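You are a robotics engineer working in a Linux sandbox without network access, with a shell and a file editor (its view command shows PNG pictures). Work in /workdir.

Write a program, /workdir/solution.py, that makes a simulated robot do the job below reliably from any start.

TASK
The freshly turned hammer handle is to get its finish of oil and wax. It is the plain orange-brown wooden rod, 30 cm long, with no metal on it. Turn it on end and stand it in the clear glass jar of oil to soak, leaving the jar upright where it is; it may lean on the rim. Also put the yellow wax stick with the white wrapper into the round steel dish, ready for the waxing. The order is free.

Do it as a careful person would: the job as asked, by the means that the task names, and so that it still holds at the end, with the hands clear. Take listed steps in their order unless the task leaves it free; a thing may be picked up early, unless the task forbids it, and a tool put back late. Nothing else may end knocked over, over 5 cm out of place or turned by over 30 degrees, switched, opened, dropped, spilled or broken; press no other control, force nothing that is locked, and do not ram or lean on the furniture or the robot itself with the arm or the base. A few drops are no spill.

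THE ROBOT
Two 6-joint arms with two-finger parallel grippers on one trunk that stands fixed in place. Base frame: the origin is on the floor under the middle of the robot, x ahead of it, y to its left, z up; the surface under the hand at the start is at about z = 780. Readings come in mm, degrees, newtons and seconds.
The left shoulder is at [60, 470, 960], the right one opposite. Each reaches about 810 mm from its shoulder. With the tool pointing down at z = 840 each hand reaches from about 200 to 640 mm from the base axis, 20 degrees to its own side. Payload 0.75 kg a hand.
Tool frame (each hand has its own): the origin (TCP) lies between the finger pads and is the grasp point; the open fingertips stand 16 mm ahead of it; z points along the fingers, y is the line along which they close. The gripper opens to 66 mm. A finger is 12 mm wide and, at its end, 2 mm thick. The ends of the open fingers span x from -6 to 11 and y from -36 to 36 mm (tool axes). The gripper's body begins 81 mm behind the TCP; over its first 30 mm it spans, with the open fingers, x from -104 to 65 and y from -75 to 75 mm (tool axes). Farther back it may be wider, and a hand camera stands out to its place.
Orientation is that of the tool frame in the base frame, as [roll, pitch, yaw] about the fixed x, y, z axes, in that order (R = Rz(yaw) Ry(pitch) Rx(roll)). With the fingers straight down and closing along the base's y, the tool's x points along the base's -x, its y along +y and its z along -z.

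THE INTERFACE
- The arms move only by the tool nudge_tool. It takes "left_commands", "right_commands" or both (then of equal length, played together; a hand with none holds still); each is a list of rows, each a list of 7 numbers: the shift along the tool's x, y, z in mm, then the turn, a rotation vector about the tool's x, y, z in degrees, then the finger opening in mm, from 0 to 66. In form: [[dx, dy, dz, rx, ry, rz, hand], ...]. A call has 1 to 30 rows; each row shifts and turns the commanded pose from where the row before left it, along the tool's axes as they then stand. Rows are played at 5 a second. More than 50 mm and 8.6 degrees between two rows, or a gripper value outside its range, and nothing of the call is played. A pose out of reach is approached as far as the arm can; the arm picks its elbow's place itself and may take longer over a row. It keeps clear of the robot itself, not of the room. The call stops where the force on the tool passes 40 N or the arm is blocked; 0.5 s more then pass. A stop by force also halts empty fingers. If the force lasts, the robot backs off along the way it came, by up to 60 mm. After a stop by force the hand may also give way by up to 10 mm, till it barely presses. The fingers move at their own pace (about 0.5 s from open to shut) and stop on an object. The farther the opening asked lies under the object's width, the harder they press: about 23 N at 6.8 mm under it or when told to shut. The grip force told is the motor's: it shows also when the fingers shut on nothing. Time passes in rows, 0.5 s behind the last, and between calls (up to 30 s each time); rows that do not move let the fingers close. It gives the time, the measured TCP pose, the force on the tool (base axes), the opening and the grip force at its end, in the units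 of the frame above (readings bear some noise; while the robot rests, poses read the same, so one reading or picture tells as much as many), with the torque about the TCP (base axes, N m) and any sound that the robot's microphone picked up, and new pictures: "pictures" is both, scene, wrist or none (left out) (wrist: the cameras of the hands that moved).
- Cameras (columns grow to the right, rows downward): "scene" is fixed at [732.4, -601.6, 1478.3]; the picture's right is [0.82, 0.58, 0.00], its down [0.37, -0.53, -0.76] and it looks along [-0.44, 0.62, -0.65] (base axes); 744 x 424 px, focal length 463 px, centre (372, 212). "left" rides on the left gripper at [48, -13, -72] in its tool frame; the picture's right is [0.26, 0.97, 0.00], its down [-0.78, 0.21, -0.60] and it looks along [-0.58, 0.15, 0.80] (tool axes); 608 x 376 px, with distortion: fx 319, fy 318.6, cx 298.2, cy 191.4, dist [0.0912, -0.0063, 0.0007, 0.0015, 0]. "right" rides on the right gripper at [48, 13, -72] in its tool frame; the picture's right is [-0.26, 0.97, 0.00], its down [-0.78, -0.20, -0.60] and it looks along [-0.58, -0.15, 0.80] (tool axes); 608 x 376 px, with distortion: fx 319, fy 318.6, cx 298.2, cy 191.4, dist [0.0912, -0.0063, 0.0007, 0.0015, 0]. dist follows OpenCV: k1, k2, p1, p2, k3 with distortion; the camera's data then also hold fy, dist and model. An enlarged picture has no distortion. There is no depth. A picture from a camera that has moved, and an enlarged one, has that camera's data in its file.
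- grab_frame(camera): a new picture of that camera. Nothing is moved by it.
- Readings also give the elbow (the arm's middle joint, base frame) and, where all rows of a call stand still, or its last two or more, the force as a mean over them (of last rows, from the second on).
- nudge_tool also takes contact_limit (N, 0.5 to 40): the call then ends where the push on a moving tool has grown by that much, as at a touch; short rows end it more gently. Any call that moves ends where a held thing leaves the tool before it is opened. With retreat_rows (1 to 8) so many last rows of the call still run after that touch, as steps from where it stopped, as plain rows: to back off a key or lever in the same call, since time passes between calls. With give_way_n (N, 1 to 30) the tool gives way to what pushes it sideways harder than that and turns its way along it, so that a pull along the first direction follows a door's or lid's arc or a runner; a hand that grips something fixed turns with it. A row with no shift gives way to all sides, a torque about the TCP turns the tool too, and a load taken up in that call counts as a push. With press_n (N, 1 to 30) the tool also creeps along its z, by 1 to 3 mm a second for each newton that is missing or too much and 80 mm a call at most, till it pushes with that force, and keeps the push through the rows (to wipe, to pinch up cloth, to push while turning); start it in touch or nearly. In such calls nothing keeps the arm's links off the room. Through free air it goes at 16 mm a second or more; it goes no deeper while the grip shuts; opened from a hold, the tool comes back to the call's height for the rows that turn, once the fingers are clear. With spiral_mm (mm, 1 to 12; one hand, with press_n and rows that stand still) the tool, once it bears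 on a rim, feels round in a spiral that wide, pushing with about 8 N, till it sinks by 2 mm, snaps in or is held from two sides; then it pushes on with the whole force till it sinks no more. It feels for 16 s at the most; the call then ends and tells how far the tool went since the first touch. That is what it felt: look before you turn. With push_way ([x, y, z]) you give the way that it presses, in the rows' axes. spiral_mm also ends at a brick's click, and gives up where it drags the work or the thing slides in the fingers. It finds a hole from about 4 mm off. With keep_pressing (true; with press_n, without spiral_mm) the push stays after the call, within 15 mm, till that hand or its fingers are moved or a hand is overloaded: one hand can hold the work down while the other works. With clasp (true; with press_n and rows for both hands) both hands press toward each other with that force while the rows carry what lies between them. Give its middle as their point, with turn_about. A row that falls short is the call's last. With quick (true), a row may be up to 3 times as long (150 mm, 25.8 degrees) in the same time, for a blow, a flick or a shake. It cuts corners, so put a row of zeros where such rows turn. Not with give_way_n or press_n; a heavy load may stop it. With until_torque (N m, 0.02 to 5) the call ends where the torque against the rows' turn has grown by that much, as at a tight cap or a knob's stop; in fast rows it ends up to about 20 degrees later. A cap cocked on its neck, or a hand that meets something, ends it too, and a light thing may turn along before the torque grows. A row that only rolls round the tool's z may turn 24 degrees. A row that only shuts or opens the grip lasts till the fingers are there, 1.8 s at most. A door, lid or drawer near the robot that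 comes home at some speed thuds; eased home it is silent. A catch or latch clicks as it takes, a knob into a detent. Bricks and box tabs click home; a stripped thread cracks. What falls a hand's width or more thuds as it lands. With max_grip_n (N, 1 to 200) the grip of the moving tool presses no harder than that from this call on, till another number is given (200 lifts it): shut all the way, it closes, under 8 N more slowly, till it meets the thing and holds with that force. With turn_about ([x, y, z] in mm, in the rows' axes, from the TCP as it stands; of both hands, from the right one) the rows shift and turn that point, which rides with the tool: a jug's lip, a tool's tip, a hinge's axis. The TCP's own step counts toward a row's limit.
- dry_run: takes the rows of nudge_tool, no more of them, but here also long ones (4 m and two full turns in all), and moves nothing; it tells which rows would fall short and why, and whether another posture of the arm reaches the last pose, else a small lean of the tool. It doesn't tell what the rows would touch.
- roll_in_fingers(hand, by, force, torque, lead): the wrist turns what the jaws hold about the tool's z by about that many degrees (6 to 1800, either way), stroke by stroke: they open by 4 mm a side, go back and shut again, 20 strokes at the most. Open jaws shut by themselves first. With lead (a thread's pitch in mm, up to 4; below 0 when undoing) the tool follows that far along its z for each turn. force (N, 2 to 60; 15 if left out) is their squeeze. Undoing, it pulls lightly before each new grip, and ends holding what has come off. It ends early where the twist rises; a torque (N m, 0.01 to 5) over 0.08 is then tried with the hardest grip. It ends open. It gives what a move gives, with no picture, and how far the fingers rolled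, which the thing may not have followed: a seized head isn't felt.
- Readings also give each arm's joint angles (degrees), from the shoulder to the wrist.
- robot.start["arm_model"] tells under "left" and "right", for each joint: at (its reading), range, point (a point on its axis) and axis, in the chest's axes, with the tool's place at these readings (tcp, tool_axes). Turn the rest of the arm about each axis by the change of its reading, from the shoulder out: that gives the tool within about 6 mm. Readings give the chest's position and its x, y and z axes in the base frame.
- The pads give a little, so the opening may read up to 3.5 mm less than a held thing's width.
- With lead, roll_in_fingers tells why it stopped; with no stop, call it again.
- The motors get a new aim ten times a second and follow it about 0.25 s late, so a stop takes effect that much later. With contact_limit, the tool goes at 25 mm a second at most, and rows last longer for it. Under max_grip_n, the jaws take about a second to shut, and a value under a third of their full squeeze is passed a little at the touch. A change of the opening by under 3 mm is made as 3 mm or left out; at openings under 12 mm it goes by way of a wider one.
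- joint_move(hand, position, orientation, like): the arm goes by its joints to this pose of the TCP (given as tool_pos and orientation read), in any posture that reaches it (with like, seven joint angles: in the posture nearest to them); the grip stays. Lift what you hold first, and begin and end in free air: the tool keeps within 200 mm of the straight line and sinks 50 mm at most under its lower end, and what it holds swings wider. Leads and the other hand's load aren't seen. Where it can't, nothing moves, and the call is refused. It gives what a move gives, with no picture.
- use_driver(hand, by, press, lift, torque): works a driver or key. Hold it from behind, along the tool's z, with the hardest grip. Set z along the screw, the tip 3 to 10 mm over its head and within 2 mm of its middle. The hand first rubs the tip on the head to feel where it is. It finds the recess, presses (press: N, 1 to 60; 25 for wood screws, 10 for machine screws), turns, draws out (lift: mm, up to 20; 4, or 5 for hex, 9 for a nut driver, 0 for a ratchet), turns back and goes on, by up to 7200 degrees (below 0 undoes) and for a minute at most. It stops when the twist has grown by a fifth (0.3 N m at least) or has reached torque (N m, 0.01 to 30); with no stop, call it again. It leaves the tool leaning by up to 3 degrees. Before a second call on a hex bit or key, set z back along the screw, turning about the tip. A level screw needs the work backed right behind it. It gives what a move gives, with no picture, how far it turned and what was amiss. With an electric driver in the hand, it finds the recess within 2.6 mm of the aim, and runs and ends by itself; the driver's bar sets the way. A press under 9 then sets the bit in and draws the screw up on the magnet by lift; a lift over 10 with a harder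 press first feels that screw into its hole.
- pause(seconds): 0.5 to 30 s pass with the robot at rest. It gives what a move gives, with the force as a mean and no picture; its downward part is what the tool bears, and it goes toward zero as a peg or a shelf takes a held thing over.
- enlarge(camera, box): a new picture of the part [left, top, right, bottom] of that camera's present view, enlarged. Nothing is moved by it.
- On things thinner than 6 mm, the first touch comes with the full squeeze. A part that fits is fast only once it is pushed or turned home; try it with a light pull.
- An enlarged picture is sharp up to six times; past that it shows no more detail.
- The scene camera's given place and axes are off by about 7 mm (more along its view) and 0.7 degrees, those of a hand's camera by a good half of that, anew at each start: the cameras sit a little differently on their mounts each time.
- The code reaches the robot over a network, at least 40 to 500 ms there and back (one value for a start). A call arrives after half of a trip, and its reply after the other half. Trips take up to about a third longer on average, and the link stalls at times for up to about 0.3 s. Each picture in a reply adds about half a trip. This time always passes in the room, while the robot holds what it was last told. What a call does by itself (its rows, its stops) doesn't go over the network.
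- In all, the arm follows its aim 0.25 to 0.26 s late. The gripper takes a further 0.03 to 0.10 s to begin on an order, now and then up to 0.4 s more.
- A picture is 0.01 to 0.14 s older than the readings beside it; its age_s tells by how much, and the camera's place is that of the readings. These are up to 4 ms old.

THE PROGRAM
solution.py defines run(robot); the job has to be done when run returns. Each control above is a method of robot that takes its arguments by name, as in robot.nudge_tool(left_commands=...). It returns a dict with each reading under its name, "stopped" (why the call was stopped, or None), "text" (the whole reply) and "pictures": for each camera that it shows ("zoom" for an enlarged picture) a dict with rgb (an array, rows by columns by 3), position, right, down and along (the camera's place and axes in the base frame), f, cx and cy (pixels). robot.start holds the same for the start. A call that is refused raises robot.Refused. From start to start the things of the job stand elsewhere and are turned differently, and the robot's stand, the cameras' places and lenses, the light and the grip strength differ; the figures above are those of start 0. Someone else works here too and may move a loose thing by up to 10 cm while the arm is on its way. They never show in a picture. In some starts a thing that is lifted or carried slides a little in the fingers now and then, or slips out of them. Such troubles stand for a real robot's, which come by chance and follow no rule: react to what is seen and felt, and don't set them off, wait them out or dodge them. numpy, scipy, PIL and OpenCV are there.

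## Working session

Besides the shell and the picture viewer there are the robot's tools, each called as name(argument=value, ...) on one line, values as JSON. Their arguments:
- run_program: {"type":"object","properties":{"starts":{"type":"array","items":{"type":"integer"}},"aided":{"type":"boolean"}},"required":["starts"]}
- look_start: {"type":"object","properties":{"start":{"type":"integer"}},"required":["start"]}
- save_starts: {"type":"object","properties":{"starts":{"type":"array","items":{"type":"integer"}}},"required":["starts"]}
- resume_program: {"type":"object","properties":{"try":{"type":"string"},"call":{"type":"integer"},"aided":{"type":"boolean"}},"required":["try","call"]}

Start 0 reads:
clock: 0.0
left_tool_pos: [270.3, 106.5, 1075.9]
left_orientation: [179.3, -0.3, 179.9]
left_ft_force: [-0.1, 0.3, -0.7]
left_ft_torque: [-0.06, 0.01, -0.04]
left_finger_gap: 66.0
left_grasp_force: 0.1
left_joint angles: [60.0, 12.8, 0.0, 70.3, 0.0, 97.7, 59.8]
left_elbow: [122.1, 362.0, 1239.0]
right_tool_pos: [259.7, -129.2, 1103.5]
right_orientation: [-179.5, -0.2, -180.0]
right_ft_force: [0.2, 0.1, 0.3]
right_ft_torque: [0.0, 0.02, -0.03]
right_finger_gap: 66.0
right_grasp_force: 0.1
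right_joint angles: [59.7, 8.3, 0.0, 71.2, -0.1, 101.1, 59.6]
right_elbow: [112.0, -382.1, 1248.1]
chest position: [-0.0, 0.1, 960.0]
chest axes: [[1.0, 0.0, 0.0], [0.0, 1.0, 0.0], [0.0, 0.0, 1.0]]
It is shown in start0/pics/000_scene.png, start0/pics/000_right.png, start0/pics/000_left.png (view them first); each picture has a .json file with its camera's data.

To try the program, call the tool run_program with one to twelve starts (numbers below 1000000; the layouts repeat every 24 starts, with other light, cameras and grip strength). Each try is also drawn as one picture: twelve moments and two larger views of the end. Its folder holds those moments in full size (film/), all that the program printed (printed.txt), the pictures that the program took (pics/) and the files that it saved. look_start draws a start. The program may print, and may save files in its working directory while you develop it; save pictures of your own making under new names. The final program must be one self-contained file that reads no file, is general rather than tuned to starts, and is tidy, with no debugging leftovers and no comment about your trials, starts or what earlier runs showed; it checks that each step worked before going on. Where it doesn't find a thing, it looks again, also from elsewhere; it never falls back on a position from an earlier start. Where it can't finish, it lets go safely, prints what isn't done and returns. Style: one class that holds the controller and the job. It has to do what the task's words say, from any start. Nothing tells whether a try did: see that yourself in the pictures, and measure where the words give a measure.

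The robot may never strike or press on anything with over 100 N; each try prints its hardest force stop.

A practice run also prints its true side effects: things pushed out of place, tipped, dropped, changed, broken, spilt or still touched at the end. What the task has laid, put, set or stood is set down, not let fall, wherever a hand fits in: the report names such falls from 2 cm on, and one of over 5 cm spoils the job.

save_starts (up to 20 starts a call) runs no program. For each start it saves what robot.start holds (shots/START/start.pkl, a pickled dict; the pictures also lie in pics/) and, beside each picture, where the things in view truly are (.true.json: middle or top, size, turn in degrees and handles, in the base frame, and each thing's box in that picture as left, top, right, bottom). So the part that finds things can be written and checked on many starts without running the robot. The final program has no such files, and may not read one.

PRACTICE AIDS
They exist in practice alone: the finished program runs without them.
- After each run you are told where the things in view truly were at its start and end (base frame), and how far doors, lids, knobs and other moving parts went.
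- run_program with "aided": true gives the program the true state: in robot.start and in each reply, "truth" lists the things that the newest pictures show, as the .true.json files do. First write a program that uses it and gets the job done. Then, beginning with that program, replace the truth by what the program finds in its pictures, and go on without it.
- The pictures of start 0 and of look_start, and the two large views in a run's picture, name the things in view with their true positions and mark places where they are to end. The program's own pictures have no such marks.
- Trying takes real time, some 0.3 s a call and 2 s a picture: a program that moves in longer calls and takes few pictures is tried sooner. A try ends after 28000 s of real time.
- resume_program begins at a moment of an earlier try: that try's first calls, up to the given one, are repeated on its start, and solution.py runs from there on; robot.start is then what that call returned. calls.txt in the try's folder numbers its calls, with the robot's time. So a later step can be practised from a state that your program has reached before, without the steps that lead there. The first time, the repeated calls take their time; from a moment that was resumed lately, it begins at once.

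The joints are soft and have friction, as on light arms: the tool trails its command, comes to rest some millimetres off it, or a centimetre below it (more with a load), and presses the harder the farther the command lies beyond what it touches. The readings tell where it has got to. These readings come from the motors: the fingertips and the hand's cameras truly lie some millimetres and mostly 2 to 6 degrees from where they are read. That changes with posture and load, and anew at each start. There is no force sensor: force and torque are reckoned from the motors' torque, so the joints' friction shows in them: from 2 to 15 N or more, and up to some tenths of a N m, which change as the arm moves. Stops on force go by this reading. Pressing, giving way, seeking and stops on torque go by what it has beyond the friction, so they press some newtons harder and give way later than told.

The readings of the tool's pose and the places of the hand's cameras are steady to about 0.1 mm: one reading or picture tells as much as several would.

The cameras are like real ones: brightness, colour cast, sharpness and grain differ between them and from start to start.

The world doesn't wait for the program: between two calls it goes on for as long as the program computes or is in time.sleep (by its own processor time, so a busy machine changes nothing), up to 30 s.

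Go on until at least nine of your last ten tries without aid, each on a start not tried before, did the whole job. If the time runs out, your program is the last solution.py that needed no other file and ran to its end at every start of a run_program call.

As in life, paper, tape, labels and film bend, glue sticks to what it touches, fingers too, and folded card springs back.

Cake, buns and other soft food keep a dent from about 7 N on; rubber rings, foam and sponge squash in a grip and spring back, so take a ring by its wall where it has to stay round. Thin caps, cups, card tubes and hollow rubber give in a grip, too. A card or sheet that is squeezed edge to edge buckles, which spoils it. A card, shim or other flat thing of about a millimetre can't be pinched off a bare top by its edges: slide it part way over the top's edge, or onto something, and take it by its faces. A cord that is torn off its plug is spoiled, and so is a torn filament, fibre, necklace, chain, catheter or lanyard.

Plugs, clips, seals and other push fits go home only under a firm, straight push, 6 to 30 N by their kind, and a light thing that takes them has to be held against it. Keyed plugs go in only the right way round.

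```bash
cd /workdir; ls -laR . | head -50; cat start0/pics/*.json; nproc; free -g; python3 -c "import numpy, scipy, cv2, PIL; print(numpy.__version__, scipy.__version__, cv2.__version__, PIL.__version__)"; pip list 2>/dev/null
```

```text
.:
total 16
drwxr-xr-x  4 agent agent 4096 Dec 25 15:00 .
drwxr-xr-x 22 root  root  4096 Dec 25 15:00 ..
drwxr-xr-x  2 agent agent 4096 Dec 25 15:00 pics
drwxr-xr-x  3 agent agent 4096 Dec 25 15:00 start0

./pics:
total 8
drwxr-xr-x 2 agent agent 4096 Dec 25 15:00 .
drwxr-xr-x 4 agent agent 4096 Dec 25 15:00 ..

./start0:
total 12
drwxr-xr-x 3 agent agent 4096 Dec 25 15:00 .
drwxr-xr-x 4 agent agent 4096 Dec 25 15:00 ..
drwxr-xr-x 2 agent agent 4096 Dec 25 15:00 pics

./start0/pics:
total 984
drwxr-xr-x 2 agent agent   4096 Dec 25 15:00 .
drwxr-xr-x 3 agent agent   4096 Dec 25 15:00 ..
-rw-r--r-- 1 agent agent    270 Jan  1  1970 000_left.json
-rw-r--r-- 1 agent agent 262500 Jan  1  1970 000_left.png
-rw-r--r-- 1 agent agent    276 Jan  1  1970 000_right.json
-rw-r--r-- 1 agent agent 283944 Jan  1  1970 000_right.png
-rw-r--r-- 1 agent agent    192 Jan  1  1970 000_scene.json
-rw-r--r-- 1 agent agent 432567 Jan  1  1970 000_scene.png
{"position": [223.2, 92.7, 1147.6], "right": [-0.2546, 0.967, 0.0109], "down": [0.779, 0.1984, 0.5948], "along": [0.573, 0.1599, -0.8038], "f": 319.0, "cx": 298.2, "cy": 191.4, "fy": 318.6, "dist": [0.0912, -0.0063, 0.0007, 0.0015, 0], "model": "radial", "age_s": 0.116}{"position": [210.7, -116.3, 1176.0], "right": [0.2548, 0.9669, -0.0119], "down": [0.778, -0.1977, 0.5964], "along": [0.5742, -0.1613, -0.8026], "f": 319.0, "cx": 298.2, "cy": 191.4, "fy": 318.6, "dist": [0.0912, -0.0063, 0.0007, 0.0015, 0], "model": "radial", "age_s": 0.115}{"position": [732.4, -601.6, 1478.3], "right": [0.8164, 0.5775, 0.0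], "down": [0.374, -0.5287, -0.7619], "along": [-0.44, 0.622, -0.6476], "f": 463.3, "cx": 372.0, "cy": 212.0, "age_s": 0.122}2
               total        used        free      shared  buff/cache   available
Mem:               3           0           3           0           0           3
Swap:              0           0           0
2.3.5 1.16.1 4.12.0 12.3.0
```

View /workdir/start0/pics/000_scene.png

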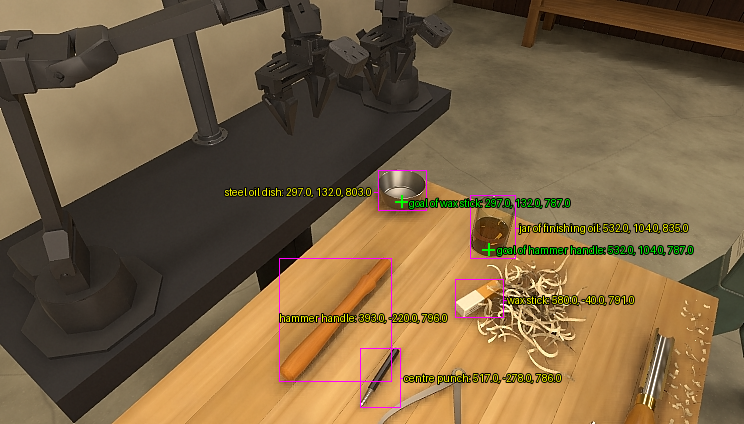

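View /workdir/start0/pics/000_right.png

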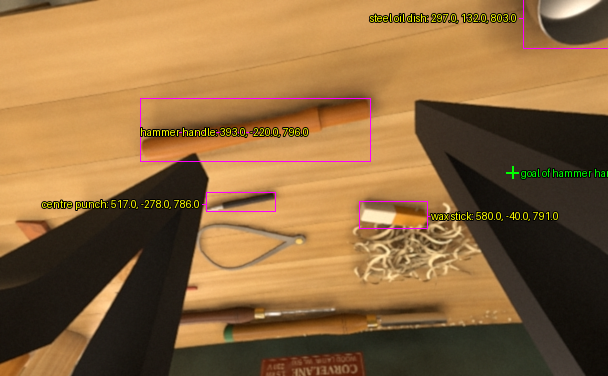

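View /workdir/start0/pics/000_left.png

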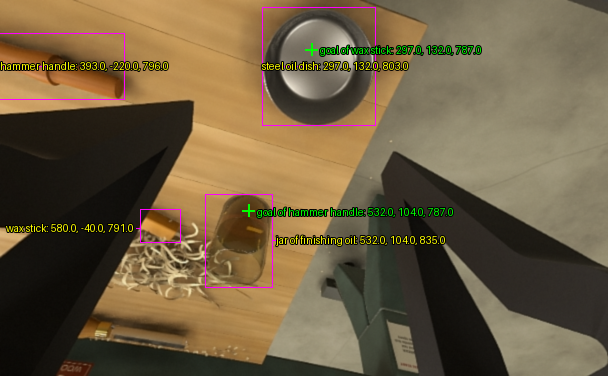

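save_starts(starts=[0,1,2,3,4,5,6,7,8,9,10,11,12,13,14,15,16,17,18,19])

```text
shots/0: start.pkl, pics/000_scene.true.json, pics/000_right.true.json, pics/000_left.true.json
shots/1: start.pkl, pics/000_scene.true.json, pics/000_right.true.json, pics/000_left.true.json
shots/2: start.pkl, pics/000_scene.true.json, pics/000_right.true.json, pics/000_left.true.json
shots/3: start.pkl, pics/000_scene.true.json, pics/000_right.true.json, pics/000_left.true.json
shots/4: start.pkl, pics/000_scene.true.json, pics/000_right.true.json, pics/000_left.true.json
shots/5: start.pkl, pics/000_scene.true.json, pics/000_right.true.json, pics/000_left.true.json
shots/6: start.pkl, pics/000_scene.true.json, pics/000_right.true.json, pics/000_left.true.json
shots/7: start.pkl, pics/000_scene.true.json, pics/000_right.true.json, pics/000_left.true.json
shots/8: start.pkl, pics/000_scene.true.json, pics/000_right.true.json, pics/000_left.true.json
shots/9: start.pkl, pics/000_scene.true.json, pics/000_right.true.json, pics/000_left.true.json
shots/10: start.pkl, pics/000_scene.true.json, pics/000_right.true.json, pics/000_left.true.json
shots/11: start.pkl, pics/000_scene.true.json, pics/000_right.true.json, pics/000_left.true.json
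shots/12: start.pkl, pics/000_scene.true.json, pics/000_right.true.json, pics/000_left.true.json
shots/13: start.pkl, pics/000_scene.true.json, pics/000_right.true.json, pics/000_left.true.json
shots/14: start.pkl, pics/000_scene.true.json, pics/000_right.true.json, pics/000_left.true.json
shots/15: start.pkl, pics/000_scene.true.json, pics/000_right.true.json, pics/000_left.true.json
shots/16: start.pkl, pics/000_scene.true.json, pics/000_right.true.json, pics/000_left.true.json
shots/17: start.pkl, pics/000_scene.true.json, pics/000_right.true.json, pics/000_left.true.json
shots/18: start.pkl, pics/000_scene.true.json, pics/000_right.true.json, pics/000_left.true.json
shots/19: start.pkl, pics/000_scene.true.json, pics/000_right.true.json, pics/000_left.true.json
```

```bash
cd /workdir; ls -R shots/0; cat shots/0/pics/*.true.json; python3 -c "
import pickle
d=pickle.load(open('shots/0/start.pkl','rb'))
for k,v in d.items():
    if k=='pictures':
        for c,p in v.items():
            print(c,{a:(b if a!='rgb' else b.shape) for a,b in p.items()})
    else: print(k,':',v)
"
```

```text
shots/0:
pics
start.pkl

shots/0/pics:
000_left.json
000_left.png
000_left.true.json
000_right.json
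000_right.png
000_right.true.json
000_scene.json
000_scene.png
000_scene.true.json
{"time_s": 0.0, "things": [{"name": "hammer handle", "centre": [393.0, -220.0, 796.0], "size": [34.0, 34.0, 300.0], "yaw": 0.0, "tilt": 90, "foot_top_z": [774.0, 818.0], "box": [-30, 33, 124, 99]}, {"name": "jar of finishing oil", "centre": [532.0, 104.0, 835.0], "size": [74.0, 74.0, 110.0], "yaw": 59.0, "tilt": 0, "foot_top_z": [780.0, 890.0], "box": [205, 194, 272, 287]}, {"name": "wax stick", "centre": [580.0, -40.0, 791.0], "size": [100.0, 25.0, 22.0], "yaw": 70.0, "tilt": 0, "foot_top_z": [780.0, 802.0], "box": [140, 209, 180, 242]}, {"name": "steel oil dish", "centre": [297.0, 132.0, 803.0], "size": [110.0, 107.0, 46.0], "yaw": -40.0, "tilt": 0, "foot_top_z": [780.0, 826.0], "box": [262, 7, 375, 125]}, {"name": "centre punch", "centre": [517.0, -278.0, 786.0], "size": [116.0, 12.0, 12.0], "yaw": -86.0, "tilt": 23, "foot_top_z": [778.0, 794.0]}]}{"time_s": 0.0, "things": [{"name": "hammer handle", "centre": [393.0, -220.0, 796.0], "size": [34.0, 34.0, 300.0], "yaw": 0.0, "tilt": 90, "foot_top_z": [774.0, 818.0], "box": [140, 98, 370, 161]}, {"name": "jar of finishing oil", "centre": [532.0, 104.0, 835.0], "size": [74.0, 74.0, 110.0], "yaw": 59.0, "tilt": 0, "foot_top_z": [780.0, 890.0]}, {"name": "wax stick", "centre": [580.0, -40.0, 791.0], "size": [100.0, 25.0, 22.0], "yaw": 70.0, "tilt": 0, "foot_top_z": [780.0, 802.0], "box": [359, 201, 427, 228]}, {"name": "steel oil dish", "centre": [297.0, 132.0, 803.0], "size": [110.0, 107.0, 46.0], "yaw": -40.0, "tilt": 0, "foot_top_z": [780.0, 826.0], "box": [523, -15, 632, 48]}, {"name": "centre punch", "centre": [517.0, -278.0, 786.0], "size": [116.0, 12.0, 12.0], "yaw": -86.0, "tilt": 23, "foot_top_z": [778.0, 794.0], "box": [206, 192, 275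, 211]}]}{"time_s": 0.0, "things": [{"name": "hammer handle", "centre": [393.0, -220.0, 796.0], "size": [34.0, 34.0, 300.0], "yaw": 0.0, "tilt": 90, "foot_top_z": [774.0, 818.0], "box": [279, 258, 391, 381]}, {"name": "jar of finishing oil", "centre": [532.0, 104.0, 835.0], "size": [74.0, 74.0, 110.0], "yaw": 59.0, "tilt": 0, "foot_top_z": [780.0, 890.0], "box": [470, 195, 515, 258]}, {"name": "wax stick", "centre": [580.0, -40.0, 791.0], "size": [100.0, 25.0, 22.0], "yaw": 70.0, "tilt": 0, "foot_top_z": [780.0, 802.0], "box": [455, 279, 503, 317]}, {"name": "steel oil dish", "centre": [297.0, 132.0, 803.0], "size": [110.0, 107.0, 46.0], "yaw": -40.0, "tilt": 0, "foot_top_z": [780.0, 826.0], "box": [378, 170, 426, 210]}, {"name": "centre punch", "centre": [517.0, -278.0, 786.0], "size": [116.0, 12.0, 12.0], "yaw": -86.0, "tilt": 23, "foot_top_z": [778.0, 794.0], "box": [360, 348, 400, 407]}]}stopped : None
text : clock: 0.0
left_tool_pos: [270.3, 106.5, 1075.9]
left_orientation: [179.3, -0.3, 179.9]
left_ft_force: [-0.1, 0.3, -0.7]
left_ft_torque: [-0.06, 0.01, -0.04]
left_finger_gap: 66.0
left_grasp_force: 0.1
left_joint angles: [60.0, 12.8, 0.0, 70.3, 0.0, 97.7, 59.8]
left_elbow: [122.1, 362.0, 1239.0]
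right_tool_pos: [259.7, -129.2, 1103.5]
right_orientation: [-179.5, -0.2, -180.0]
right_ft_force: [0.2, 0.1, 0.3]
right_ft_torque: [0.0, 0.02, -0.03]
right_finger_gap: 66.0
right_grasp_force: 0.1
right_joint angles: [59.7, 8.3, 0.0, 71.2, -0.1, 101.1, 59.6]
right_elbow: [112.0, -382.1, 1248.1]
chest position: [-0.0, 0.1, 960.0]
chest axes: [[1.0, 0.0, 0.0], [0.0, 1.0, 0.0], [0.0, 0.0, 1.0]]
clock : 0.0
left_tool_pos : [270.3, 106.5, 1075.9]
left_orientation : [179.3, -0.3, 179.9]
left_ft_force : [-0.1, 0.3, -0.7]
left_ft_torque : [-0.06, 0.01, -0.04]
left_finger_gap : 66.0
left_grasp_force : 0.1
left_joint angles : [60.0, 12.8, 0.0, 70.3, 0.0, 97.7, 59.8]
left_elbow : [122.1, 362.0, 1239.0]
right_tool_pos : [259.7, -129.2, 1103.5]
right_orientation : [-179.5, -0.2, -180.0]
right_ft_force : [0.2, 0.1, 0.3]
right_ft_torque : [0.0, 0.02, -0.03]
right_finger_gap : 66.0
right_grasp_force : 0.1
right_joint angles : [59.7, 8.3, 0.0, 71.2, -0.1, 101.1, 59.6]
right_elbow : [112.0, -382.1, 1248.1]
chest position : [-0.0, 0.1, 960.0]
chest axes : [[1.0, 0.0, 0.0], [0.0, 1.0, 0.0], [0.0, 0.0, 1.0]]
scene {'position': array([ 732.4, -601.6, 1478.3]), 'right': array([0.8164, 0.5775, 0.    ]), 'down': array([ 0.374 , -0.5287, -0.7619]), 'along': array([-0.44  ,  0.622 , -0.6476]), 'f': 463.3, 'cx': 372.0, 'cy': 212.0, 'age_s': 0.122, 'rgb': (424, 744, 3)}
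right {'position': array([ 210.7, -116.3, 1176. ]), 'right': array([ 0.2548,  0.9669, -0.0119]), 'down': array([ 0.778 , -0.1977,  0.5964]), 'along': array([ 0.5742, -0.1613, -0.8026]), 'f': 319.0, 'cx': 298.2, 'cy': 191.4, 'fy': 318.6, 'dist': array([ 0.0912, -0.0063,  0.0007,  0.0015,  0.    ]), 'model': 'radial', 'age_s': 0.115, 'rgb': (376, 608, 3)}
left {'position': array([ 223.2,   92.7, 1147.6]), 'right': array([-0.2546,  0.967 ,  0.0109]), 'down': array([0.779 , 0.1984, 0.5948]), 'along': array([ 0.573 ,  0.1599, -0.8038]), 'f': 319.0, 'cx': 298.2, 'cy': 191.4, 'fy': 318.6, 'dist': array([ 0.0912, -0.0063,  0.0007,  0.0015,  0.    ]), 'model': 'radial', 'age_s': 0.116, 'rgb': (376, 608, 3)}
arm_model : {'left': {'at': [59.98, 12.78, 0.0, 70.29, -0.05, 97.68, 59.84], 'range': [[-175.0, 175.0], [-104.0, 70.0], [0.0, 0.0], [2.0, 178.0], [-175.0, 175.0], [-105.0, 126.0], [-175.0, 175.0]], 'point': [[60.0, 470.0, -48.1], [60.0, 470.0, 0.0], [60.0, 470.0, 0.0], [122.3, 362.2, 279.4], [221.6, 190.3, 303.5], [271.2, 104.4, 315.6], [270.6, 105.6, 210.9]], 'axis': [[0.0, 0.0, -1.0], [0.8659, 0.5002, 0.0], [0.0, 0.0, 0.0], [0.8659, 0.5002, 0.0], [-0.4966, 0.8596, -0.1207], [0.8658, 0.5003, 0.0009], [0.0058, -0.0117, 0.9999]], 'slides': [False, False, False, False, False, False, False], 'tcp': [270.2, 106.7, 115.9], 'tool_axes': [[-1.0, 0.0016, 0.005], [0.0017, 0.9999, 0.0117], [-0.005, 0.0117, -0.9999]]}, 'right': {'at': [59.67, 8.26, 0.0, 71.23, -0.09, 101.09, 59.56], 'range': [[-175.0, 175.0], [-104.0, 70.0], [0.0, 0.0], [2.0, 178.0], [-175.0, 175.0], [-105.0, 126.0], [-175.0, 175.0]], 'point': [[60.0, -470.0, -48.0], [60.0, -470.0, 0.0], [60.0, -470.0, 0.0], [111.5, -381.9, 288.3], [210.8, -212.2, 324.8], [260.5, -127.3, 343.1], [260.1, -128.3, 238.3]], 'axis': [[0.0, 0.0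, 1.0], [-0.8631, 0.505, 0.0], [0.0, 0.0, 0.0], [-0.8631, 0.505, 0.0], [0.4966, 0.8486, 0.1824], [-0.863, 0.5053, -0.0015], [-0.0038, -0.0094, -0.9999]], 'slides': [False, False, False, False, False, False, False], 'tcp': [259.8, -129.2, 143.3], 'tool_axes': [[-1.0, -0.0007, 0.003], [-0.0007, 1.0, -0.0094], [-0.003, -0.0094, -1.0]]}}
```

save_starts(starts=[20,21,22,23,24,25,26,27,28,29,30,31,32,33,34,35,36,37,38,39])

```text
shots/20: start.pkl, pics/000_scene.true.json, pics/000_right.true.json, pics/000_left.true.json
shots/21: start.pkl, pics/000_scene.true.json, pics/000_right.true.json, pics/000_left.true.json
shots/22: start.pkl, pics/000_scene.true.json, pics/000_right.true.json, pics/000_left.true.json
shots/23: start.pkl, pics/000_scene.true.json, pics/000_right.true.json, pics/000_left.true.json
shots/24: start.pkl, pics/000_scene.true.json, pics/000_right.true.json, pics/000_left.true.json
shots/25: start.pkl, pics/000_scene.true.json, pics/000_right.true.json, pics/000_left.true.json
shots/26: start.pkl, pics/000_scene.true.json, pics/000_right.true.json, pics/000_left.true.json
shots/27: start.pkl, pics/000_scene.true.json, pics/000_right.true.json, pics/000_left.true.json
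shots/28: start.pkl, pics/000_scene.true.json, pics/000_right.true.json, pics/000_left.true.json
shots/29: start.pkl, pics/000_scene.true.json, pics/000_right.true.json, pics/000_left.true.json
shots/30: start.pkl, pics/000_scene.true.json, pics/000_right.true.json, pics/000_left.true.json
shots/31: start.pkl, pics/000_scene.true.json, pics/000_right.true.json, pics/000_left.true.json
shots/32: start.pkl, pics/000_scene.true.json, pics/000_right.true.json, pics/000_left.true.json
shots/33: start.pkl, pics/000_scene.true.json, pics/000_right.true.json, pics/000_left.true.json
shots/34: start.pkl, pics/000_scene.true.json, pics/000_right.true.json, pics/000_left.true.json
shots/35: start.pkl, pics/000_scene.true.json, pics/000_right.true.json, pics/000_left.true.json
shots/36: start.pkl, pics/000_scene.true.json, pics/000_right.true.json, pics/000_left.true.json
shots/37: start.pkl, pics/000_scene.true.json, pics/000_right.true.json, pics/000_left.true.json
shots/38: start.pkl, pics/000_scene.true.json, pics/000_right.true.json, pics/000_left.true.json
shots/39: start.pkl, pics/000_scene.true.json, pics/000_right.true.json, pics/000_left.true.json
```

```bash
cd /workdir; mkdir -p dev; cat > dev/mont.py <<'E'
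import pickle, json, numpy as np, cv2, sys
def load(s):
    d=pickle.load(open(f'/workdir/shots/{s}/start.pkl','rb'))
    T={}
    for c in ('scene','left','right'):
        for t in json.load(open(f'/workdir/shots/{s}/pics/000_{c}.true.json'))['things']:
            T[t['name']]=t
    return d,T
if __name__=='__main__':
    for k in range(4):
        ims=[]
        for s in range(6*k,6*k+6):
            d,T=load(s)
            im=d['pictures']['scene']['rgb'].copy()
            cv2.putText(im,str(s),(10,30),0,1,(255,255,255),2)
            ims.append(im)
        M=np.vstack([np.hstack(ims[i:i+2]) for i in (0,2,4)])
        cv2.imwrite(f'dev/m{k}.png',M[...,::-1])
    for s in range(40):
        d,T=load(s)
        print(s,d['pictures']['scene']['position'],d['pictures']['scene']['f'],d['pictures']['scene']['rgb'].shape,d['chest position'],d['left_tool_pos'],d['right_tool_pos'], d['pictures']['left']['f'],d['pictures']['left']['rgb'].shape)
        if s<26:
          for n,t in T.items(): print('    ',n,t['centre'],t['size'],t['yaw'],t['tilt'],t['foot_top_z'])
E
python3 dev/mont.py
```

```text
0 [ 732.4 -601.6 1478.3] 463.3 (424, 744, 3) [-0.0, 0.1, 960.0] [270.3, 106.5, 1075.9] [259.7, -129.2, 1103.5] 319.0 (376, 608, 3)
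     hammer handle [393.0, -220.0, 796.0] [34.0, 34.0, 300.0] 0.0 90 [774.0, 818.0]
     jar of finishing oil [532.0, 104.0, 835.0] [74.0, 74.0, 110.0] 59.0 0 [780.0, 890.0]
     wax stick [580.0, -40.0, 791.0] [100.0, 25.0, 22.0] 70.0 0 [780.0, 802.0]
     steel oil dish [297.0, 132.0, 803.0] [110.0, 107.0, 46.0] -40.0 0 [780.0, 826.0]
     centre punch [517.0, -278.0, 786.0] [116.0, 12.0, 12.0] -86.0 23 [778.0, 794.0]
1 [ 842.9  207.1 1578.8] 582.5 (424, 744, 3) [0.1, 0.0, 960.0] [283.8, 59.2, 1075.3] [315.4, -160.9, 1077.0] 319.0 (376, 608, 3)
     hammer handle [393.0, -220.0, 796.0] [34.0, 34.0, 300.0] 0.0 90 [774.0, 818.0]
     jar of finishing oil [568.0, -36.0, 835.0] [74.0, 74.0, 110.0] 113.0 0 [780.0, 890.0]
     wax stick [489.0, -180.0, 791.0] [100.0, 25.0, 22.0] -15.0 0 [780.0, 802.0]
     steel oil dish [431.0, 149.0, 803.0] [110.0, 107.0, 46.0] -83.0 0 [780.0, 826.0]
     centre punch [517.0, -278.0, 786.0] [116.0, 12.0, 12.0] -86.0 23 [778.0, 794.0]Traceback (most recent call last):
  File "/workdir/dev/mont.py", line 23, in <module>
    for n,t in T.items(): print('    ',n,t['centre'],t['size'],t['yaw'],t['tilt'],t['foot_top_z'])
                                                     ~^^^^^^^^
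KeyError: 'size'
```

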